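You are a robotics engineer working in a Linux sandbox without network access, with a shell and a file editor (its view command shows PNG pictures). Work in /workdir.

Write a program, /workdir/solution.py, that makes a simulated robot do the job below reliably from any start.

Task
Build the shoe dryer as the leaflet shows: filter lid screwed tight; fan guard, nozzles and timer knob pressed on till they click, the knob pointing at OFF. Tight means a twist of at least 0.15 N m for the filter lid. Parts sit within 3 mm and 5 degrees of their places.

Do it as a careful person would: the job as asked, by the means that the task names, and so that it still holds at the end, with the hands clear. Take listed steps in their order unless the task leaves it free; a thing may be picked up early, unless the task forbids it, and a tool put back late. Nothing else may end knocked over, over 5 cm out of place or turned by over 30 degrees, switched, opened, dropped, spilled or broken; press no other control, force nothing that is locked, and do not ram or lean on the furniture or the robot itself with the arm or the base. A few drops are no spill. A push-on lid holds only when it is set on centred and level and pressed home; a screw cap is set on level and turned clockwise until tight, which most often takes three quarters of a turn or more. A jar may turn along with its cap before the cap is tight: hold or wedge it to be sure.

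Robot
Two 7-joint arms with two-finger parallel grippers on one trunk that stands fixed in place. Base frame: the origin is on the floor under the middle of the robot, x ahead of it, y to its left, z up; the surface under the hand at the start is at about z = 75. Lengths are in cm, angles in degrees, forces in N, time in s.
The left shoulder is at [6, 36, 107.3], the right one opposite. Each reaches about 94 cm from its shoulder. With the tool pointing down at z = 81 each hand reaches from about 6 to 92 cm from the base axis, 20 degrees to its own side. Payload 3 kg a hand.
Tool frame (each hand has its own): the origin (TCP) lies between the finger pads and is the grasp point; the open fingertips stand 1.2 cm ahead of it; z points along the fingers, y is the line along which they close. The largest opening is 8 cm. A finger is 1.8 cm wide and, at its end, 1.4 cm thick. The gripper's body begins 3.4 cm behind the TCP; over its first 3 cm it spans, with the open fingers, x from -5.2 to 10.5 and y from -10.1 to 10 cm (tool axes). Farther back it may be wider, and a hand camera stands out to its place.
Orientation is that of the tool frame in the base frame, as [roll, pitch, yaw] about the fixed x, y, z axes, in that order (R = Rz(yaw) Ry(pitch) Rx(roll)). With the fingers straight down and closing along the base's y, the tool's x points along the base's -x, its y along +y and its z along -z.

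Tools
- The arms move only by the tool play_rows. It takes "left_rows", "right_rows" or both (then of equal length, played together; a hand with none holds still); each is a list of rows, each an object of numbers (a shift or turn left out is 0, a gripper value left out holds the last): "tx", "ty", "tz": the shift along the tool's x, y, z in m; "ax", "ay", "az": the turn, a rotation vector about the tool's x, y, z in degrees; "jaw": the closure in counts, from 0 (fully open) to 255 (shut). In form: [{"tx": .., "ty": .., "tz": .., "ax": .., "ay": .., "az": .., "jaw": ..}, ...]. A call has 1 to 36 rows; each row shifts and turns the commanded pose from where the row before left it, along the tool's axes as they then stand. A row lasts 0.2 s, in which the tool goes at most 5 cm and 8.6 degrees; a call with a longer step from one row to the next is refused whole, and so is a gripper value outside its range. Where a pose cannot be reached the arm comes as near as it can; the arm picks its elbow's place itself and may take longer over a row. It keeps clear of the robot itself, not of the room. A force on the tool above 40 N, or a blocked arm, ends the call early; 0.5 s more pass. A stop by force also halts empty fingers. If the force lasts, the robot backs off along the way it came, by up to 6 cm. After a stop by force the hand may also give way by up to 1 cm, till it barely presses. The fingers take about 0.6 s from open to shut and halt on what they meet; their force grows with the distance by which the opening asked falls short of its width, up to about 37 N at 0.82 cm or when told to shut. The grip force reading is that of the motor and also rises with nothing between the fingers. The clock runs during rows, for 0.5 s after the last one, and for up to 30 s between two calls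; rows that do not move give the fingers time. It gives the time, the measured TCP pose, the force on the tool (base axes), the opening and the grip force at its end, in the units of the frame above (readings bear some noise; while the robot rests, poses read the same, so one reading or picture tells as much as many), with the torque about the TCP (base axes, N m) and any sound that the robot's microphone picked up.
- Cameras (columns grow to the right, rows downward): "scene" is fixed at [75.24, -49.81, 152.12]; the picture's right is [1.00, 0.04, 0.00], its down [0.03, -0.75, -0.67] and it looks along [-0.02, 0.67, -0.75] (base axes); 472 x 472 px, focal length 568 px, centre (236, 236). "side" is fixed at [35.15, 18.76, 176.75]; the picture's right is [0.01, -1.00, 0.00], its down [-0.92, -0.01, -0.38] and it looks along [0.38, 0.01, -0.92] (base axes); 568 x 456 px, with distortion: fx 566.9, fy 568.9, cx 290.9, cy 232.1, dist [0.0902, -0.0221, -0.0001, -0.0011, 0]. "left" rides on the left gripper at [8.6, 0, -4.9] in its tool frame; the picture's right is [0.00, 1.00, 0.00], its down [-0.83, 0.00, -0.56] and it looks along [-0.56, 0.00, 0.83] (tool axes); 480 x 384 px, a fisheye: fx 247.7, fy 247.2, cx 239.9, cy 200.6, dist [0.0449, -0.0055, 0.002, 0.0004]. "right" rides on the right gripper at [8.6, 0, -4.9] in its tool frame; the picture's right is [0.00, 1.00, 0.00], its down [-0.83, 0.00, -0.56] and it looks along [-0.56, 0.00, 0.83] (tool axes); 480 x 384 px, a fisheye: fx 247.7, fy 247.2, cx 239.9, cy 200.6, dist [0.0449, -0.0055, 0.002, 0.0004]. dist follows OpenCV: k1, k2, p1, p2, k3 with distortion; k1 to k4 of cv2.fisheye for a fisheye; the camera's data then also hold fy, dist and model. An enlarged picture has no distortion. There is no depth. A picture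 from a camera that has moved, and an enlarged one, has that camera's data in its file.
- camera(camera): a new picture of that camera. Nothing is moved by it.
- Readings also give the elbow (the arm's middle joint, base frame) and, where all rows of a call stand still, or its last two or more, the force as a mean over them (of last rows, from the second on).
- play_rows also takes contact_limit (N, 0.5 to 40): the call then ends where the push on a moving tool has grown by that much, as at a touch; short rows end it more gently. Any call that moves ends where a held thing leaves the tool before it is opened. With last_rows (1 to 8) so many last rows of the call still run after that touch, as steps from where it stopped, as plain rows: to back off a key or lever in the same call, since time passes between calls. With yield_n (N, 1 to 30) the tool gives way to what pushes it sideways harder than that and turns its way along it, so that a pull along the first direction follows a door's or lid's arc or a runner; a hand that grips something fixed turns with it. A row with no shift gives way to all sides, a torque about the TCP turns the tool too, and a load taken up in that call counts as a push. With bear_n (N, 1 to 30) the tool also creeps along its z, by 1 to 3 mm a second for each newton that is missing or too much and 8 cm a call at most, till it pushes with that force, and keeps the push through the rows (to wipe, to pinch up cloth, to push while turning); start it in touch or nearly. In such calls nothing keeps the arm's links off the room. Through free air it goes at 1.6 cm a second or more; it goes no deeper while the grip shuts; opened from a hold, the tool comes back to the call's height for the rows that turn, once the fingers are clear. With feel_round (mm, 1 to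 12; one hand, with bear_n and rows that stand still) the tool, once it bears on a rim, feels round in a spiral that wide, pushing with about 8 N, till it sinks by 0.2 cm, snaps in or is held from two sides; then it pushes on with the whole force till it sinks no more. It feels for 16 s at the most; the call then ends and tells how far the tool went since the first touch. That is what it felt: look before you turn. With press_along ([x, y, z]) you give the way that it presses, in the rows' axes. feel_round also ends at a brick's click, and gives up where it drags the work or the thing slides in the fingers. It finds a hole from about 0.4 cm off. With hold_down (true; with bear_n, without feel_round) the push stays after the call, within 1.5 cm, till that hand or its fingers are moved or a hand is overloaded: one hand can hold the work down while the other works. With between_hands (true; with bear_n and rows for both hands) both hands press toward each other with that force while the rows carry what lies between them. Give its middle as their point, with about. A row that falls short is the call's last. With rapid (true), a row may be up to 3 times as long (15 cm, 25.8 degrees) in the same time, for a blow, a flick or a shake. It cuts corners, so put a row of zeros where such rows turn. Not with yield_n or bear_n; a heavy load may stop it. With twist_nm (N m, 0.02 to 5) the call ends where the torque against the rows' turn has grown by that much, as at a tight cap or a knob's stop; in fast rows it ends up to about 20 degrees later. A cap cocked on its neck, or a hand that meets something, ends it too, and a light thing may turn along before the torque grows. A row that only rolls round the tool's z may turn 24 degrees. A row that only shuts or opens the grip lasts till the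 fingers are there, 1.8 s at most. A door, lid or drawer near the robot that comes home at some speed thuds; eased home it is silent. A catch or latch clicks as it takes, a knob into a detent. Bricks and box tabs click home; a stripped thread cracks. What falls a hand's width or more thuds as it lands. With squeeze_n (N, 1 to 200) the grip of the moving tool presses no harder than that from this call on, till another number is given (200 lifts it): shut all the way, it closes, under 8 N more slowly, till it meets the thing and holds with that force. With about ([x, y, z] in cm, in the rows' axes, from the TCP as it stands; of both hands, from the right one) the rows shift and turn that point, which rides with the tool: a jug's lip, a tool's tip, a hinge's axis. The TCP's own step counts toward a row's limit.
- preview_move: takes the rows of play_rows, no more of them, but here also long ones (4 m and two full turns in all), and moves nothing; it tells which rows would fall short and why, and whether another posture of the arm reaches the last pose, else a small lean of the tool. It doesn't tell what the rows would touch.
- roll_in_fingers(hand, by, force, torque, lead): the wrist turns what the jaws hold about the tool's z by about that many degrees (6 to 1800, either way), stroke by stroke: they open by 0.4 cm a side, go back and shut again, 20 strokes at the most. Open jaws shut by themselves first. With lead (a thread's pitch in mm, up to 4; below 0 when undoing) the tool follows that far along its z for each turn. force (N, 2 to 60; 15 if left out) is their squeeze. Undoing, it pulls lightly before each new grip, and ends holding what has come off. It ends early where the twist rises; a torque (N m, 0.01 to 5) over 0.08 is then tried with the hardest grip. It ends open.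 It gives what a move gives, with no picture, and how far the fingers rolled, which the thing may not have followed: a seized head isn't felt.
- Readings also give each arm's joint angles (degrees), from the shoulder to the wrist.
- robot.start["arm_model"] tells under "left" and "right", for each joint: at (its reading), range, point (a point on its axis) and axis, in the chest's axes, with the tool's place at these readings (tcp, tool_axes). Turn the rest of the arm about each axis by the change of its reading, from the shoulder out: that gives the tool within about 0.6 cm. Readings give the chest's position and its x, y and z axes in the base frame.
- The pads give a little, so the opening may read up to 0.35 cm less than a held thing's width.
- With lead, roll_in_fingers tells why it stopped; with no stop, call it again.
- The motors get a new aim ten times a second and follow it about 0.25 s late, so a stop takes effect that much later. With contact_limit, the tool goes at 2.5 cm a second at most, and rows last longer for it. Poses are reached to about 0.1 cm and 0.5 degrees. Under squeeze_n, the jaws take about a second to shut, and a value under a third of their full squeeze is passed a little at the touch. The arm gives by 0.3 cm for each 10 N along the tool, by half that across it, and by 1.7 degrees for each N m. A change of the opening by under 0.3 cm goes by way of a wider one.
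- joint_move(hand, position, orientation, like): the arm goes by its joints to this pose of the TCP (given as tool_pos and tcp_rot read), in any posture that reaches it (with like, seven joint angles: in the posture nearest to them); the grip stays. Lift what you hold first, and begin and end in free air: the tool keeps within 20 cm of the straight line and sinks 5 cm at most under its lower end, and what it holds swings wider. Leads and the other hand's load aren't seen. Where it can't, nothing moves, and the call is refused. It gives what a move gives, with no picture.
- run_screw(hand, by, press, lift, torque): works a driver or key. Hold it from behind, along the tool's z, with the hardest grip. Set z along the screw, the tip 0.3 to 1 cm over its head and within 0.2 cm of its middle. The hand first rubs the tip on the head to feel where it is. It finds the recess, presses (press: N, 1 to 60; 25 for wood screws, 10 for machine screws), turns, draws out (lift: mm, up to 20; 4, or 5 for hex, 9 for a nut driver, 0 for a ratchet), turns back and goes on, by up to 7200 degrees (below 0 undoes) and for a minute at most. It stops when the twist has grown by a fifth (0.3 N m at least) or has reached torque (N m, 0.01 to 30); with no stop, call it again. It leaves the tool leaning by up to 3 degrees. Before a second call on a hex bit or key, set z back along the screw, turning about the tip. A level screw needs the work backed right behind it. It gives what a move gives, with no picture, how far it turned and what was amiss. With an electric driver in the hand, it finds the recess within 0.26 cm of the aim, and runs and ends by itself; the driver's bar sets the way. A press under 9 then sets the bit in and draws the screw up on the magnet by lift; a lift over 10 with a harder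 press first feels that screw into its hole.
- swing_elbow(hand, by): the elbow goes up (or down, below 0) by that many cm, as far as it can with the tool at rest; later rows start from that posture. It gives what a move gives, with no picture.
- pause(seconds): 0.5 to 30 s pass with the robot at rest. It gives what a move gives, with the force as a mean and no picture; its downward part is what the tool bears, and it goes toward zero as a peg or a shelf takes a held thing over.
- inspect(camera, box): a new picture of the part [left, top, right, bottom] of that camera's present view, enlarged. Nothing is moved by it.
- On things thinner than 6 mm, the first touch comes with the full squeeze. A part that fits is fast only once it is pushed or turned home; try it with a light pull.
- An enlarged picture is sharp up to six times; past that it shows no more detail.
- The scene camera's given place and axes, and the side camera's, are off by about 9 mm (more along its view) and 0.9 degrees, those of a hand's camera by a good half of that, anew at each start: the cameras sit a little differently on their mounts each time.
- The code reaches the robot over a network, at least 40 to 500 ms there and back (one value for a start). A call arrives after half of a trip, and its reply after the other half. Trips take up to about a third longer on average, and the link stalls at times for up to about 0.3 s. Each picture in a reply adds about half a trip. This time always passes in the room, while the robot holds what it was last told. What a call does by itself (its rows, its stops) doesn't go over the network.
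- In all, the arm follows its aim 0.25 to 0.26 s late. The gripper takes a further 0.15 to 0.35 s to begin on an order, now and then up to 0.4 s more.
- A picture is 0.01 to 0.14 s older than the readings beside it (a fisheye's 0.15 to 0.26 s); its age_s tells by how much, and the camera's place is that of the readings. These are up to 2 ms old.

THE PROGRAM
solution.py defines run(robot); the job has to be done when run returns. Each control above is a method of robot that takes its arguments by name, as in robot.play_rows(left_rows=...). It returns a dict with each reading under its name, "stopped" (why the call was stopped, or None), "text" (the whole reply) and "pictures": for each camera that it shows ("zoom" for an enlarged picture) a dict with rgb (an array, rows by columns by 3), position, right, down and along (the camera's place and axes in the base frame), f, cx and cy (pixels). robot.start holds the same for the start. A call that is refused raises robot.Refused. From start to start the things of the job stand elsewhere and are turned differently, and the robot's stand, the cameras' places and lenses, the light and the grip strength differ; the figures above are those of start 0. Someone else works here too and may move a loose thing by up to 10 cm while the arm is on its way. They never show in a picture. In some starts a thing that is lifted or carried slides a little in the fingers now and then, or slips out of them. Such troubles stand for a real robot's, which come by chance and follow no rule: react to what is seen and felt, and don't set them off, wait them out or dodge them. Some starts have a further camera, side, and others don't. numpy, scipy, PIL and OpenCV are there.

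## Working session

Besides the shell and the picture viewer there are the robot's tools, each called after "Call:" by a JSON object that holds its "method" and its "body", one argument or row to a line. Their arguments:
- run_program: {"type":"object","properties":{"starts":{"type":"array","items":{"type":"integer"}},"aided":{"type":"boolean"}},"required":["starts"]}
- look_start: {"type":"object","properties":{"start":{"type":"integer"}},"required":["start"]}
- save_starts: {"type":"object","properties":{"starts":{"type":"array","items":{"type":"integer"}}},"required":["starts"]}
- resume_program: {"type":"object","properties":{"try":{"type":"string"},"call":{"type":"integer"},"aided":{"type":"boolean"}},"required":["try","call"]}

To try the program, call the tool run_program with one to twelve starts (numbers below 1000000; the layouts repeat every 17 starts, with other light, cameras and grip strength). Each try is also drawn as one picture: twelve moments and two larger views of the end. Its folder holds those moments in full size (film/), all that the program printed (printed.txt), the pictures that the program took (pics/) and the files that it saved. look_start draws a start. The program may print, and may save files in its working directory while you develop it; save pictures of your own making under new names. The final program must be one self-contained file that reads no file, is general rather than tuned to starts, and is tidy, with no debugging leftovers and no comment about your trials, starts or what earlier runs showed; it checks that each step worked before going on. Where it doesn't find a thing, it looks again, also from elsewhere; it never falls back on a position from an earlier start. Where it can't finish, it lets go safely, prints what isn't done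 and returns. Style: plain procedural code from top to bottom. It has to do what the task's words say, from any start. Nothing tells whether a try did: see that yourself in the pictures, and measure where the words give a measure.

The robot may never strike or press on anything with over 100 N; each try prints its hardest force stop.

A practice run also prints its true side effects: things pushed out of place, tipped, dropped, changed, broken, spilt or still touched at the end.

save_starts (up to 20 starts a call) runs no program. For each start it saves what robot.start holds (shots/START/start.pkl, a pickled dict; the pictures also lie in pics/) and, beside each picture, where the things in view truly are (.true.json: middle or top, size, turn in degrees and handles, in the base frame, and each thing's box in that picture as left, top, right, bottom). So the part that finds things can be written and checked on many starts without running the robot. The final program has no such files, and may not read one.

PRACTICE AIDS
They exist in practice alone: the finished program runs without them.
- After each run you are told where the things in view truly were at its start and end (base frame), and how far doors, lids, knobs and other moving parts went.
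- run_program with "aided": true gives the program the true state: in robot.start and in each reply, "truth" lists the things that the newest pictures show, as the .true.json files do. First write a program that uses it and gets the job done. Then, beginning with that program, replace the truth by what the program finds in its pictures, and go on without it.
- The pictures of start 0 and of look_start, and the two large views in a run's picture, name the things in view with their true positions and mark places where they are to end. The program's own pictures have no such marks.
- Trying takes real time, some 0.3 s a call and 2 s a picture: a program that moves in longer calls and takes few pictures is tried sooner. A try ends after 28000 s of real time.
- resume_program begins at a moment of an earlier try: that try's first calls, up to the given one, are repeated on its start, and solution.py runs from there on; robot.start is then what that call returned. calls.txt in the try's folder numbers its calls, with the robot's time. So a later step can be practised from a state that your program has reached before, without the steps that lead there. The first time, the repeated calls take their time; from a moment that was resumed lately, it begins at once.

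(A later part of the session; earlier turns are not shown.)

```bash
cd /workdir; cut -c1-260 runs/009_start5/log.txt | head -120
```

```text
   3.6 #2   travelled right [ 48. -36. 108.] err [0.05 0.21 0.09] 0.0 [  2. -22.  -2. 141.  -1.  62.   1.]
   3.6 #3     play l 1 {} [ 57.83  32.77 108.01] [180.   0. 180.] F [ 0.1  0.1 -0.1] open 7.98  
   5.8 #4   travelled left [ 66.  22. 108.] err [-0.04 -0.05  0.01] 0.1 [  8.  12.   6. 102.  -2.  66.  14.]
  10.6 #8   travelled left [75.42 17.66 96.75] err [-0.09 -0.01  0.19] 0.5 [ 18.  38.   3.  78. -26.  69.  20.]
  14.3 #11   travelled left [75.42 30.42 96.75] err [ 0.08 -0.14  0.25] 0.2 [-13.  31.  15.  93.  17.  54.   0.]
  18.1 #15   travelled left [ 68.  48. 102.] err [-0.09  0.01  0.06] 0.2 [-17.  17.   6. 104.  -2.  59. -10.]
  22.7 #19   travelled left [ 50.  45. 107.] err [ 0.24  0.13 -0.04] 0.1 [-17. -16.   5. 136.   2.  60. -13.]
  27.6 #21   travelled right [ 68.  -8. 102.] err [-0.12  0.13 -0.28] 0.4 [16. 26. 11. 91. -5. 63. 18.]
  30.6 #25     play r 1 {} [73.29  8.6  99.67] [153.8  -0.2 179.9] F [-0.6  0.1 -0.1] open 8.02  
  31.4 #25   travelled right [73.28  8.71 99.6 ] err [ 0.01 -0.11  0.07] 0.3 [18. 48. 18. 64. 11. 57. 24.]
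  35.2 #29     play r 1 {} [62.71 17.39 99.13] [-160.1   22.2 -140. ] F [-0.2  0.   0.1] open 8.02  
  36.0 #29   travelled right [62.73 17.49 99.03] err [-0.02 -0.1   0.1 ] 0.2 [ 47.  37.  -0.  82. -32.  45.  30.]
  37.1 #31   base [77.57 23.67  0.79] share 0.97
  37.1 #31   arrow 19.2 match 0.88
  37.1 #31   arrow 22.2 match 0.93
  37.1 #31   arrow 22.2 match 0.86
  37.1 #31   arrow -0.8 match 0.00
  37.1 #31   arrow 22.2 match 0.91
  37.1 #31   arrow 22.2 match 0.93
  37.1 #31   arrow 19.2 match 0.91
  37.1 #31 FOUND base [77.57 23.67  0.79] leaflet [93.79  7.92  2.  ] wall 64.9 ['co 70.1 -3.2 75.5', 'no 62.1 -3.6 75.5', 'no 62.4 -12.8 75.5', 'no 69.5 47.7 75.5', 'co 77.5 47.6 75.5', 'no 69.8 57.0 75.5', 'wh 62.6 47.9 75.5', 'co 77.8 56.8 75.5', 'co 70.5 -
  37.1 #31 PLAN wheel left at [62.63 47.92 75.5 ] spin -0 tilt 0 roll 0 open 5.7 cost 0.9/1.2 to (5.2, 0.0) [82.77 23.74 81.3 ]
  52.3 #33   travelled right [ 48. -36. 108.] err [-0.32 -0.09 -0.05] 0.4 [ 20. -25. -19. 142.  -8.  62.   7.]
  56.4 #35   travelled left [62.63 47.92 83.95] err [-0.25  0.07 -0.08] 0.1 [-18.  26.   6. 122.  -4.  33.  -9.]
  57.5 #37   fit wheel  [62.6  47.89 75.5 ] moved [-0.03 -0.02 -0.  ] turned 0.0 share 0.76 est-true [ 0.   -0.01 -0.  ] tilt est 0.0 true 0
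  60.2 #40     play l 8 {'contact_limit': 5} [62.7  47.9  76.91] [-179.9   -0.2  180. ] F [-0.5  0.  -0.2] open 5.68  
  62.4 #41     play l 1 {'squeeze_n': 30} [62.69 47.89 76.93] [-179.9   -0.2  180. ] F [0.4 0.2 1. ] open 4.34  
  69.9 #44   travelled left [82.86 23.75 88.13] err [ 0.02  0.1  -0.11] 0.0 [ 5. 57.  6. 59. -6. 65. 17.]
  71.0 #46   fit wheel held [82.82 23.85 86.56] moved [ 0.13  0.02 -0.03] turned 0.1 share 0.72 est-true [ 0.12  0.05 -0.04] tilt est 0.1 true 0
  71.0 #46   place [82.86 23.75 82.73] spin 6 cost 0.3 goal [82.77 23.74 81.3 ]
  74.4 #50     play l 9 {'contact_limit': 4} [82.84 23.77 82.73] [ 180.    -0.2 -174. ] F [ 0.2 -1.4  1.6] open 4.34  
  76.8 #51     play l 4 {'bear_n': 5, 'yield_n': 3} [82.87 23.78 82.73] [ 180.    -0.2 -174. ] F [-2.3 -0.9  6.5] open 4.34  
  78.2 #51   let go [82.78 23.77 81.3 ] clicked False
  78.2 #52     play l 1 {} [82.86 23.78 82.72] [ 180.    -0.2 -174. ] F [ 0.9 -0.1  0.5] open 5.71  
  82.4 #55   fit wheel  [82.75 23.76 81.36] moved [-0.01  0.02  0.06] turned 0.0 share 0.62 est-true [-0.05 -0.04  0.06] tilt est 0.0 true 0
  82.4 #55 PLAN guard left at [62.84 57.12 75.5 ] spin 60 tilt 6 roll 0 open 7.1 cost 1.7/1.7 to (5.2, 0.0) [82.77 23.74 80.6 ]
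  86.4 #57   travelled left [62.82 57.09 85.1 ] err [ 0.13 -0.07  0.19] 0.4 [ -9.  27. -11. 118.   1.  30.  40.]
  87.4 #59   fit guard  [62.87 57.12 75.49] moved [ 0.03  0.   -0.01] turned 0.0 share 0.93 est-true [ 0.07  0.02 -0.01] tilt est 0.0 true 0
  90.3 #63     play l 9 {'contact_limit': 5} [62.8  57.03 78.06] [-179.9    5.9 -119.8] F [0.2 0.2 0.1] open 7.12  
  92.7 #64     play l 1 {'squeeze_n': 30} [62.8  57.03 78.05] [-179.9    5.9 -119.8] F [-0.3  0.2 -1.1] open 5.62  
 100.2 #67   travelled left [82.66 23.75 89.26] err [-0.02  0.16 -0.17] 0.3 [ 4. 50.  7. 71. -7. 53.  6.]
 101.3 #69   fit guard held [82.72 23.88 86.5 ] moved [-0.01 -0.01  0.01] turned 0.1 share 0.97 est-true [ 0.01 -0.03  0.  ] tilt est 0.1 true 0
 101.3 #69   place [82.66 23.75 83.16] spin -6 cost 0.0 goal [82.77 23.74 80.6 ]
 103.2 #72     play l 11 {'contact_limit': 4} [82.67 23.67 83.25] [179.9   6.1 173.9] F [0.9 1.8 0.9] open 5.62  
 106.0 #73     play l 4 {'bear_n': 8, 'yield_n': 3} [82.68 23.74 83.15] [-179.9    6.   173.9] F [-1.4  3.2  7.7] open 5.62  ['heard: snap']
 107.4 #73   let go [82.8  23.72 80.59] clicked True
 107.4 #74     play l 1 {} [82.67 23.74 83.14] [-179.8    6.   174. ] F [ 0.6 -0.3 -0.3] open 7.14  
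 112.0 #77   fit guard  [82.81 23.71 80.56] moved [ 0.04 -0.03 -0.04] turned 0.0 share 0.79 est-true [ 0.01  0.01 -0.04] tilt est 0.0 true 0
 112.0 #77 PLAN filter left at [55.22 -3.88 75.5 ] spin -24 tilt 0 roll 0 open 5.6 cost 0.0/0.0 to (-5.0, 4.0) [72.51 27.6  80.9 ]
 115.9 #79   travelled left [55.22 -3.88 84.8 ] err [-0.12 -0.08 -0.17] 0.3 [ 25.  33.  15. 108. -12.  40.  23.]
 117.0 #81   fit filter  [55.13 -3.86 75.5 ] moved [-0.09  0.02 -0.  ] turned 0.0 share 0.93 est-true [-0.07  0.04 -0.  ] tilt est 0.0 true 0
 118.9 #84     play l 8 {'contact_limit': 5} [55.05 -3.94 77.8 ] [-179.9    0.   155.8] F [ 0.2 -0.9  0.2] open 5.63  
 121.1 #85     play l 1 {'squeeze_n': 30} [55.06 -3.95 77.82] [180.    0.  155.8] F [-0.4  0.2  2.2] open 4.28  
 128.3 #88   travelled left [72.49 27.61 90.82] err [-0.05 -0.05 -0.17] 0.2 [  0.  32.   8.  99.  -6.  50. -13.]
 129.4 #90   fit filter held [72.52 27.54 88.35] moved [ 0.07 -0.03  0.03] turned 0.1 share 0.97 est-true [ 0.02 -0.06  0.05] tilt est 0.1 true 0
 129.4 #90   place [72.49 27.61 83.22] spin -24 cost 0.0 goal [72.51 27.6  80.9 ]
 131.3 #93     play l 17 {'contact_limit': 4} [72.38 27.6  83.22] [180.   -0.2 156.1] F [-0.1  0.5 -1.9] open 4.28  
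 135.3 #94     play l 4 {'bear_n': 6, 'yield_n': 3} [72.47 27.57 83.21] [179.8  -0.1 156.1] F [-1.9 -0.1  5.5] open 4.28  
 136.7 #94   let go [72.49 27.57 80.89] clicked False
 136.7 #95     play l 1 {} [72.46 27.58 83.21] [179.7  -0.1 156.1] F [ 0.6 -0.6  0.1] open 5.71  
 140.9 #98   fit filter  [72.51 27.58 80.9 ] moved [-0.01 -0.02 -0.  ] turned 0.0 share 0.77 est-true [ 0.01 -0.02 -0.  ] tilt est 0.0 true 0
 140.9 #98 PLAN lid left at [ 55.39 -13.23  75.5 ] spin 42 tilt 0 roll 0 open 6.0 cost 0.3/0.3 to (-5.0, 4.0) [72.51 27.6  84.27]
 145.3 #100   travelled left [ 55.39 -13.23  83.95] err [-0.2  -0.03  0.25] 0.4 [43. 42.  3. 92. -3. 46. 88.]
 146.4 #102   fit lid  [ 55.56 -13.08  75.5 ] moved [0.17 0.15 0.  ] turned 0.0 share 0.97 
 148.3 #105     play l 8 {'contact_limit': 5} [ 55.47 -13.01  76.91] [-179.7    0.1 -138.3] F [ 0.7  0.3 -0.6] open 5.98  
 150.4 #106     play l 1 {'squeeze_n': 30} [ 55.48 -13.    76.92] [-179.7    0.1 -138.3] F [ 0.  -0.3  0.2] open 4.74  
 158.2 #109   travelled left [72.51 27.6  89.99] err [ 0.17 -0.2   0.14] 0.3 [  2.  33.   7.  98.  -5.  49. -13.]
 159.2 #111   fit lid held [72.73 27.45 88.72] moved [ 0.04 -0.02  0.03] turned 0.2 share 0.98 
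 159.2 #111   place [72.51 27.6  85.69] spin -24 cost 0.0 goal [72.51 27.6  84.27]
 160.6 #113     play l 5 {'contact_limit': 4} [72.44 27.6  85.71] [179.7   0.  155.8] F [-0.8 -0.1 -0.5] open 4.74 stopped in row 5 (left hand): the force on the tool changed by as much as was asked; the commanded pose now li 
 162.5 #114     play l 4 {'bear_n': 4, 'yield_n': 3} [72.44 27.6  85.71] [179.7   0.  155.8] F [-2.1  0.4  4.2] open 4.74  
 163.9 #115     roll l 0 {'by': 1800, 'force': 20, 'torque': 0.25, 'lead': 1.25} [72.53 27.6  85.35] [180.   -0.2  17.9] F [ 0.4  0.7 -0.3] open 7.2 the twist at the wrist rose to the torque asked for ['fingers rolled: 1052.0', 'strokes: 8']
 242.0 #115   let go [72.53 27.6  83.93] clicked False
 242.0 #116     play l 1 {} [72.53 27.61 85.35] [180.   -0.2  17.9] F [-0.6 -0.7 -0.8] open 6.1  
 246.0 #119   fit lid  [72.54 27.62 83.94] moved [ 0.02  0.02 -0.33] turned 0.0 share 0.83 
 246.0 #119 PLAN knob left at [77.56 -0.94 75.5 ] spin 66 tilt 0 roll -5 open 4.3 cost 1.8/2.1 to (-5.0, -4.5) [72.63 19.1  80.8 ]
 258.5 #121   travelled left [77.54 -0.93 84.2 ] err [-0.12  0.11  0.07] 0.3 [30. 63. -6. 54.  5. 58. 91.]
 259.6 #123   fit knob  [77.51 -0.94 75.5 ] moved [-0.06  0.   -0.  ] turned 0.0 share 0.75 
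 259.6 #124   arrow 21.2 match 0.98
 261.0 #126     play l 9 {'contact_limit': 5} [77.61 -1.12 77.06] [-175.1    0.1 -113.8] F [-0.2 -0.4 -0.8] open 4.29  
 264.2 #128     play l 1 {'squeeze_n': 30} [77.45 -0.89 77.2 ] [-174.6   -0.2 -114.3] F [-0.2  1.1  0.1] open 2.97  
 265.8 #129     play l 8 {} [77.56 -0.93 83.56] [-174.9    0.  -113.8] F [-0.8  0.2 -1.7] open 0.0 stopped in row 8 (left hand): the held thing left the tool; the commanded pose is now the measured one 
 268.1 #129 MISHAP the knob slipped out
 268.1 #130     play l 1 {} [77.52 -0.9  83.54] [-175.1    0.  -113.8] F [0.9 0.3 1. ] open 7.97  
 276.2 #134   travelled left [ 66.  22. 108.] err [-0.06 -0.02  0.04] 0.2 [ 18.  11.  -5. 102.   1.  66.  12.]
 280.5 #138   travelled left [ 68.  48. 102.] err [-0.07  0.05  0.06] 0.5 [  1.  17. -14. 104.   4.  59. -13.]
 284.3 #142   travelled left [ 50.  45. 107.] err [-0.13 -0.11  0.12] 0.3 [  2. -18. -12. 138.  -4.  60.  -8.]
 287.7 #144   travelled right [ 68.  -8. 102.] err [ 0.   -0.09  0.12] 0.2 [30. 26. -6. 91.  3. 64. 13.]
 288.8 #146   arrow 37.2 match 0.88
 288.8 #146   arrow -0.8 match 0.00
 288.8 #146   arrow 36.2 match 0.91
 288.8 #146 FOUND base [77.57 23.67  0.79] leaflet [93.79  7.92  2.  ] wall 64.9 ['no 62.1 -3.6 75.5', 'no 62.5 -12.8 75.5', 'no 69.6 47.7 75.5', 'no 69.8 57.0 75.5', 'co 70.2 -3.3 75.5', 'co 77.5 47.6 75.5', 'co 77.8 56.8 75.5', 'co 70.6 -12.4 75.5', 'kn 78.1
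 288.8 #146 PLAN knob left at [78.07 -1.09 75.5 ] spin 72 tilt 0 roll -5 open 7.9 cost 2.8/3.2 to (-5.0, -4.5) [72.63 19.1  80.8 ]
 298.1 #148   travelled right [ 48. -36. 108.] err [-0.19  0.02 -0.13] 0.4 [ 19. -24. -18. 141.  -8.  62.   6.]
 303.9 #151   travelled left [76.34 -0.53 84.4 ] err [-0.06 -0.08  0.21] 0.3 [ 24.  59.   6.  61.  -7.  55. 103.]
 305.0 #153   fit knob  [78.03 -1.08 75.5 ] moved [-0.03  0.02 -0.  ] turned 0.0 share 0.80 
 305.0 #154   arrow 37.2 match 0.98
 306.5 #156     play l 9 {'contact_limit': 5} [76.38 -0.42 77.2 ] [-175.1    0.4 -108.1] F [ 0.2  0.5 -0.1] open 7.97  
 308.9 #157     play l 1 {'squeeze_n': 30} [76.39 -0.41 77.21] [-175.1    0.4 -108. ] F [ 0.  -0.4 -0.2] open 2.93  
 316.1 #160   travelled left [72.74 19.17 87.56] err [ 0.11 -0.29  0.03] 0.4 [  4.  38.  13.  93. -11.  50.  55.]
 317.1 #162   fit knob held [72.87 18.92 85.74] moved [ 0.09  0.07 -0.03] turned 0.1 share 0.95 
 317.1 #162   place [72.74 19.17 82.66] spin 35 cost 1.1 goal [72.63 19.1  80.8 ]
 319.0 #165     play l 8 {'contact_limit': 4} [72.7  19.22 82.68] [-179.5    0.8 -145.3] F [ 0.8 -1.6  1.6] open 2.88  
 321.2 #166     play l 4 {'bear_n': 8, 'yield_n': 3} [72.73 19.18 82.59] [-179.2    0.9 -145.4] F [-2.3 -0.7  7.2] open 2.88  ['heard: snap']
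 322.6 #166   let go [72.66 19.1  80.73] clicked True
 322.6 #167     play l 1 {} [72.71 19.19 82.58] [-179.     0.9 -145.4] F [-0.9  0.1  0.5] open 4.27  
 326.6 #170   fit knob  [72.65 19.16 80.58] moved [ 0.01  0.05 -0.22] turned 0.0 share 1.00 
 326.6 #171   arrow 1.2 match 0.97
 326.6 #171 PLAN tube left at [85.03 51.97 75.5 ] spin 24 tilt 18 roll 0 open 3.9 cost 0.3/0.3 to (5.8, -12.2) [83.54 11.55 80.6 ]
 332.2 #173   travelled left [85.07 51.89 95.79] err [ 0.36  0.04 -0.09] 0.4 [-16.  46.   8.  71. -14.  46.  20.]
 333.3 #175   fit tube  [85.5  52.05 75.5 ] moved [ 0.47  0.07 -0.  ] turned 1.8 share 0.89 est-true [ 0.25  0.08 -0.01] tilt est 1.3 true 0
 336.8 #179     play l 8 {'contact_limit': 5} [85.18 51.86 89.  ] [-179.9   18.1 -156. ] F [-0.9  0.4  0.1] open 3.86  
 339.0 #180     play l 1 {'squeeze_n': 30} [85.18 51.86 88.98] [-179.9   18.1 -156. ] F [ 0.1 -0.1 -0.8] open 2.53  
 346.3 #183   travelled left [ 83.48  11.57 100.04] err [-0.08 -0.04 -0.07] 0.4 [  4.  46.  20.  68. -18.  52.   8.]
 347.4 #185   fit tube held [83.49 11.47 86.49] moved [-0.04  0.03 -0.01] turned 0.1 share 0.94 est-true [ 0.14 -0.01 -0.01] tilt est 0.4 true 1
 347.4 #185   place [83.53 11.54 94.09] spin -18 cost 0.0 goal [83.54 11.55 80.6 ]
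 350.1 #189     play l 11 {'contact_limit': 4} [83.52 11.5  94.1 ] [-179.8   17.3  162. ] F [ 2.3 -0.6  1. ] open 2.53  
 352.9 #190     play l 4 {'bear_n': 8, 'yield_n': 3} [83.52 11.47 94.09] [-179.9   17.2  162. ] F [0.1 1.7 7.5] open 2.53  
 354.3 #190   let go [83.62 11.43 80.6 ] clicked False
 354.3 #191     play l 1 {} [83.51 11.48 94.09] [-180.    17.2  162. ] F [-0.1  0.1  0.4] open 3.94  
```

View /workdir/runs/009_start5/film.png

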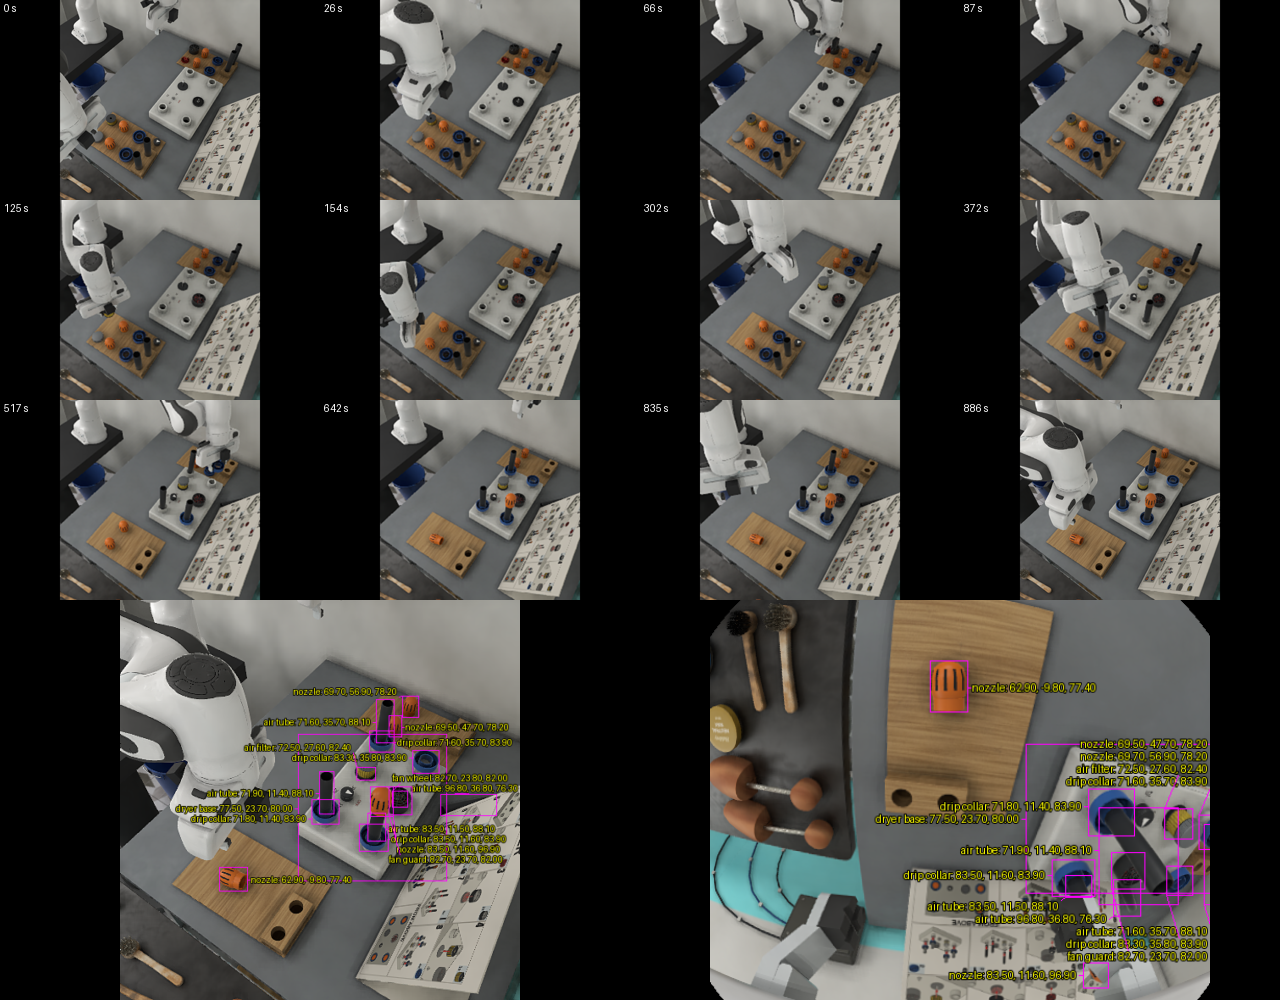

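```bash
cd /workdir; cat > lg.py <<'EOF'
import sys,re
f,a,b=sys.argv[1],float(sys.argv[2]),float(sys.argv[3]); skip=sys.argv[4].split(',') if len(sys.argv)>4 else []
for l in open(f'/workdir/runs/{f}/log.txt'):
    try: t=float(l.split()[0])
    except: print(l.rstrip()); continue
    if not a<=t<=b or any(s in l for s in skip): continue
    l=re.sub(r'stopped in row (\d+) \(\w+ hand\): ',r'STOP\1 ',l); l=re.sub(r'the force on the tool changed.*?(\[|$)',r'touch \1',l); l=re.sub('; the commanded.*','',l)
    l=re.sub(r'\s+',' ',l).replace('[ ','[').replace(' ]',']').replace("'",'').replace('contact_limit','cl').replace('est-true','e')
    print(l[:230])
EOF
python3 lg.py 009_start5 354 660 travelled,arrow,'1 {}'
```

```text
 354.3 #190 let go [83.62 11.43 80.6] clicked False 
 358.3 #194 fit tube [83.55 11.53 80.59] moved [0.01 -0.03 -0.01] turned 0.2 share 0.80 e [0.11 0.02 -0.01] tilt est 0.2 true 0 
 358.3 #194 PLAN tube left at [77.85 -7.7 75.5] spin -30 tilt 24 roll 0 open 3.9 cost 0.5/0.5 to (5.8, 12.2) [83.2 35.95 80.6] 
 362.4 #198 fit tube [78.06 -7.71 75.5] moved [0.21 -0.01 -0.] turned 0.6 share 0.87 e [0.15 -0.05 -0.] tilt est 1.0 true 0 
 365.1 #202 play l 8 {cl: 5} [77.7 -7.49 88.79] [179.8 23.8 149.9] F [-0.1 -0.3 -0.5] open 3.94 
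 367.3 #203 play l 1 {squeeze_n: 30} [77.78 -7.46 88.8] [179.8 23.8 149.9] F [-0.6 0. -0.2] open 2.53 
 376.9 #209 fit tube held [83.38 35.92 86.72] moved [0.22 0.02 0.08] turned 0.5 share 0.91 e [0.32 0.09 0.12] tilt est 0.5 true 1 
 376.9 #209 place [82.96 35.92 93.83] spin 12 cost 0.0 goal [83.2 35.95 80.6] 
 379.0 #212 play l 11 {cl: 4} [82.97 35.95 96.34] [180. 22.2 -168.1] F [0.4 -0.4 0.7] open 2.53 STOP4 touch 
 380.3 #213 play l 4 {bear_n: 8, yield_n: 3} [82.99 35.93 96.34] [-180. 22.3 -168.1] F [-1.4 0.3 6.8] open 2.53 
 381.7 #214 play l 4 {bear_n: 12, yield_n: 3} [83.02 35.92 96.33] [-180. 22.4 -168.1] F [0.2 0.7 11.2] open 2.53 
 383.1 #215 play l 4 {bear_n: 12, yield_n: 3} [83.1 35.9 96.35] [179.9 22.3 -168.2] F [-0.5 -0.5 11.8] open 2.53 
 384.6 #215 let go [83.33 35.94 83.12] clicked False 
 388.6 #219 fit tube [83.2 35.97 80.6] moved [-0. 0.02 0.] turned 1.1 share 0.16 e [-13.55 -0.97 11.8] tilt est 1.1 true 90 
 388.6 #219 PLAN tube right at [78.13 -13.86 75.5] spin 30 tilt 18 roll 0 open 3.9 cost 0.3/0.3 to (-5.8, -12.2) [71.94 11.39 80.6] 
 397.3 #225 fit tube [78.39 -13.53 75.5] moved [0.26 0.33 -0.] turned 1.4 share 0.88 e [0.24 0.09 -0.01] tilt est 1.3 true 0 
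 398.6 #227 play r 9 {cl: 5} [78.04 -13.89 88.56] [179.7 18.1 -150.2] F [-0.5 -0.9 -0.3] open 3.89 
 401.9 #229 play r 1 {squeeze_n: 30} [78.05 -13.64 88.88] [-180. 17.8 -150.] F [-0.1 0.9 0.2] open 2.51 
 409.7 #234 fit tube held [71.94 11.07 86.54] moved [-0.05 -0.06 -0.02] turned 0.3 share 0.91 e [0.22 0.18 -0.06] tilt est 0.2 true 1 
 409.7 #234 place [71.9 11.37 94.01] spin 36 cost 0.0 goal [71.94 11.39 80.6] 
 411.6 #237 play r 11 {cl: 4} [72.01 11.41 93.98] [179.6 16.8 -144.2] F [-0.3 1.2 2.3] open 2.51 
 414.4 #238 play r 4 {bear_n: 8, yield_n: 3} [72.02 11.41 93.97] [179.6 16.8 -144.2] F [-1.4 0.5 8.5] open 2.51 
 415.8 #238 let go [72.01 11.49 80.56] clicked False 
 420.4 #242 fit tube [71.97 11.4 80.59] moved [0.03 0.01 -0.01] turned 0.1 share 0.81 e [0.06 0.1 -0.01] tilt est 0.1 true 0 
 420.4 #242 PLAN tube left at [85.31 58.16 75.5] spin 60 tilt 24 roll 0 open 3.9 cost 0.7/0.9 to (-5.8, 12.2) [71.6 35.79 80.6] 
 430.9 #248 fit tube [85.42 58.4 75.5] moved [0.11 0.23 -0.] turned 1.1 share 0.83 e [0.06 0.18 -0.] tilt est 1.0 true 0 
 432.9 #251 play l 8 {cl: 5} [85.43 58.08 88.71] [-179.8 24. -119.9] F [-0.3 0.6 0.1] open 3.93 
 435.8 #253 play l 1 {squeeze_n: 30} [85.2 58.12 88.78] [-179.8 24. -119.9] F [0.3 -0.7 -0.4] open 2.51 
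 445.7 #258 fit tube held [71.28 35.93 86.57] moved [-0.1 0.09 0.03] turned 0.4 share 0.91 e [0.1 -0.1 0.07] tilt est 0.3 true 1 
 445.7 #258 place [71.55 35.83 93.86] spin -42 cost 0.2 goal [71.6 35.79 80.6] 
 449.9 #264 play l 11 {cl: 4} [71.54 35.84 93.86] [180. 23.6 137.9] F [-0.1 -0.2 0.7] open 2.51 STOP11 touch 
 453.3 #265 play l 4 {bear_n: 8, yield_n: 3} [71.57 35.82 93.85] [-180. 23.4 137.9] F [0.5 -1.5 8.] open 2.51 
 454.6 #265 let go [71.63 35.77 80.59] clicked False 
 458.9 #269 fit tube [71.62 35.77 80.59] moved [0.02 -0.01 -0.01] turned 0.1 share 0.87 e [0.11 -0.03 -0.01] tilt est 0.1 true 0 
 458.9 #269 PLAN collar left at [70.17 -3.28 75.5] spin 30 tilt 18 roll 0 open 6.9 cost 0.7/0.7 to (5.8, -12.2) [83.48 11.52 92.59] 
 466.0 #273 fit collar [70.13 -3.24 75.51] moved [-0.04 0.04 0.01] turned 0.0 share 0.93 e [0.03 0.06 0.03] tilt est 0.0 true 0 
 467.2 #275 play l 8 {cl: 5} [69.93 -3.22 77.09] [179.9 17.9 -149.7] F [-1.1 -0.2 0.5] open 6.9 
 469.4 #276 play l 1 {squeeze_n: 30} [69.95 -3.2 77.1] [179.9 17.9 -149.7] F [0. -0.1 -0.1] open 5.48 
 479.1 #281 fit collar held [83.87 11.44 99.32] moved [0.06 -0.01 0.] turned 0.0 share 1.00 e [0.07 -0.07 0.05] tilt est 0.5 true 0 
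 479.1 #281 place [83.36 11.57 94.18] spin -24 cost 0.0 goal [83.48 11.52 92.59] 
 482.1 #285 play l 13 {cl: 4} [83.52 11.59 94.05] [-179.7 18. 155.9] F [-0.6 0.6 0.3] open 5.48 
 485.5 #285 let go [83.64 11.53 92.46] clicked False 
 489.4 #289 fit collar [83.51 11.53 82.98] moved [-0.03 -0.02 -0.07] turned 0.0 share 0.54 e [0.11 -0.07 -0.09] tilt est 0.0 true 0 
 489.4 #289 PLAN collar left at [70.56 -12.44 75.5] spin -24 tilt 18 roll 0 open 6.9 cost 0.9/0.9 to (5.8, 12.2) [83.31 35.7 92.6] 
 495.1 #293 fit collar [70.52 -12.5 75.5] moved [-0.04 -0.06 0.] turned 0.0 share 0.94 e [0.12 -0. 0.03] tilt est 0.0 true 0 
 497.8 #296 play l 8 {cl: 5} [70.39 -12.4 77.05] [-180. 17.9 155.9] F [0. 0.4 0.1] open 6.88 
 499.9 #297 play l 1 {squeeze_n: 30} [70.43 -12.41 77.09] [-179.9 18.1 156.] F [1. 0.8 2.3] open 5.47 
 509.7 #302 fit collar held [83.32 35.48 99.21] moved [0.1 -0.04 0.04] turned 0.1 share 0.96 e [0.11 -0.02 0.04] tilt est 0.2 true 1 
 509.7 #302 place [83.2 35.75 94.18] spin -24 cost 0.0 goal [83.31 35.7 92.6] 
 513.3 #307 play l 13 {cl: 4} [83.23 35.78 94.09] [179.8 18.3 156.1] F [-0.2 0.2 -0.1] open 5.47 
 516.5 #307 let go [83.34 35.74 92.5] clicked False 
 520.3 #311 fit collar [83.33 35.8 83.26] moved [0.13 -0.15 0.21] turned 0.0 share 0.82 e [0.03 -0. 0.18] tilt est 0.0 true 0 
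 520.3 #311 PLAN collar left at [77.52 47.56 75.5] spin 66 tilt -18 roll 0 open 6.9 cost 2.0/2.1 to (-5.8, -12.2) [71.95 11.4 92.59] 
 527.5 #315 fit collar [77.52 47.51 75.51] moved [-0. -0.05 0.01] turned 0.0 share 0.93 e [0.02 0.01 0.03] tilt est 0.0 true 0 
 529.4 #318 play l 8 {cl: 5} [77.58 47.54 76.92] [180. -18. -113.8] F [-0.6 0.5 2.1] open 6.83 
 531.6 #319 play l 1 {squeeze_n: 30} [77.57 47.54 76.92] [180. -18. -113.8] F [0.7 0.4 -0.3] open 5.53 
 540.6 #324 fit collar held [71.78 11.3 99.09] moved [0.02 0.01 0.03] turned 0.1 share 0.89 e [-0.02 0. 0.01] tilt est 0.1 true 0 
 540.6 #324 place [71.99 11.43 94.01] spin 36 cost 0.1 goal [71.95 11.4 92.59] 
 543.3 #328 play l 13 {cl: 4} [72.09 11.48 93.9] [-179.9 -18.1 -144.3] F [0.6 -0.6 0.2] open 5.46 
 546.5 #328 let go [72.05 11.45 92.49] clicked False 
 550.1 #332 fit collar [71.91 11.42 82.91] moved [-0.03 0.03 -0.14] turned 0.0 share 0.29 e [0.11 0.02 -0.17] tilt est 0.0 true 0 
 550.1 #332 PLAN collar left at [77.83 56.76 75.5] spin -138 tilt -24 roll 0 open 6.9 cost 3.9/3.9 to (-5.8, 12.2) [71.59 35.77 92.59] 
 559.4 #336 fit collar [77.76 56.67 75.5] moved [-0.07 -0.09 0.] turned 0.0 share 0.89 e [0.06 -0.03 0.03] tilt est 0.0 true 0 
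 560.6 #338 play l 8 {cl: 5} [77.61 56.67 77.27] [-179.8 -24.2 42.3] F [0. 0.2 -0.4] open 6.87 
 562.8 #339 play l 1 {squeeze_n: 30} [77.61 56.65 77.26] [-179.8 -24.2 42.3] F [-0.3 0.6 0.1] open 5.46 
 575.1 #344 fit collar held [71.75 35.7 99.24] moved [0.04 0.03 0.08] turned 0.2 share 0.94 e [0.04 0. 0.06] tilt est 0.3 true 0 
 575.1 #344 place [71.7 35.82 94.34] spin 24 cost 0.0 goal [71.59 35.77 92.59] 
 577.0 #347 play l 13 {cl: 4} [71.75 35.73 94.31] [-179.9 -24.1 -156.1] F [-1. 0.1 0.1] open 5.46 
 580.2 #347 let go [71.64 35.68 92.55] clicked False 
 584.0 #351 fit collar [71.62 35.73 83.03] moved [0.02 -0.06 -0.02] turned 0.0 share 0.29 e [0.02 0.03 -0.05] tilt est 0.0 true 0 
 584.0 #351 PLAN nozzle left at [62.49 -12.76 75.5] spin -54 tilt 12 roll 0 open 5.2 cost 0.1/0.5 to (5.8, -12.2) [83.48 11.52 94.29] 
 590.5 #355 fit nozzle [62.51 -12.83 75.5] moved [0.01 -0.08 0.] turned 0.0 share 0.97 e [0.01 -0.03 -0.01] tilt est 0.0 true 0 
 591.7 #357 play l 8 {cl: 5} [62.44 -12.73 78.53] [179.7 12.1 125.9] F [-0.1 0.8 -0.6] open 5.19 
 593.9 #358 play l 1 {squeeze_n: 30} [62.43 -12.74 78.61] [179.7 12.1 125.9] F [1. -0.5 -1.1] open 3.75 
 602.6 #363 fit nozzle held [83.21 11.55 98.8] moved [-0.02 0.02 0.02] turned 0.1 share 0.87 e [0.02 -0.05 -0.01] tilt est 0.4 true 1 
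 602.6 #363 place [83.37 11.56 97.4] spin -18 cost 0.4 goal [83.48 11.52 94.29] 
 605.5 #367 play l 7 {cl: 4} [83.56 11.52 98.02] [-179.9 11.9 161.9] F [-0.3 -1. -0.7] open 3.75 STOP7 touch 
 607.4 #368 play l 4 {bear_n: 8, yield_n: 3} [83.54 11.53 97.78] [-180. 12.2 161.9] F [0.2 -0.4 6.8] open 3.75 
 608.8 #369 play l 4 {bear_n: 28, yield_n: 3} [83.63 11.51 97.27] [-180. 12.8 161.9] F [-1.4 -0.1 23.8] open 3.75 [heard: snap] 
 610.2 #369 let go [83.78 11.46 94.16] clicked True 
 614.6 #373 fit nozzle [83.52 11.54 94.16] moved [0.04 0.03 -0.13] turned 0.0 share 0.99 e [0.02 -0.06 -0.05] tilt est 0.0 true 1 
 614.6 #373 PLAN nozzle left at [62.1 -3.62 75.5] spin -24 tilt 6 roll 0 open 5.2 cost 0.0/0.1 to (5.8, 12.2) [83.31 35.7 94.3] 
 619.7 #377 fit nozzle [62.1 -3.62 75.5] moved [-0.01 -0. 0.] turned 0.0 share 0.88 e [-0. -0.02 -0.01] tilt est 0.0 true 0 
 622.5 #381 play l 9 {cl: 5} [62.05 -3.51 78.71] [179.8 5.9 156.] F [0.6 -0.5 0.1] open 5.15 
 624.9 #382 play l 1 {squeeze_n: 30} [62.03 -3.48 78.66] [179.8 5.9 156.] F [0.6 0.2 -0.1] open 3.73 
 630.6 #385 play l 12 {} [73.6 18.11 102.15] [180. 5.9 169.] F [0.2 1.7 -1.6] open 0.0 STOP8 the held thing left the tool 
 632.8 #385 MISHAP the nozzle slipped out 
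 652.1 #401 FOUND base [77.57 23.67 0.79] leaflet [93.79 7.92 2.] wall 64.9 [no 69.5 47.8 75.5, no 69.8 57.0 75.5, no 62.1 -9.8 75.5] 
 652.1 #401 PLAN nozzle left at [62.1 -9.78 75.5] spin -36 tilt 6 roll 0 open 5.2 cost 0.0/0.1 to (5.8, 12.2) [83.31 35.7 94.3] 
```

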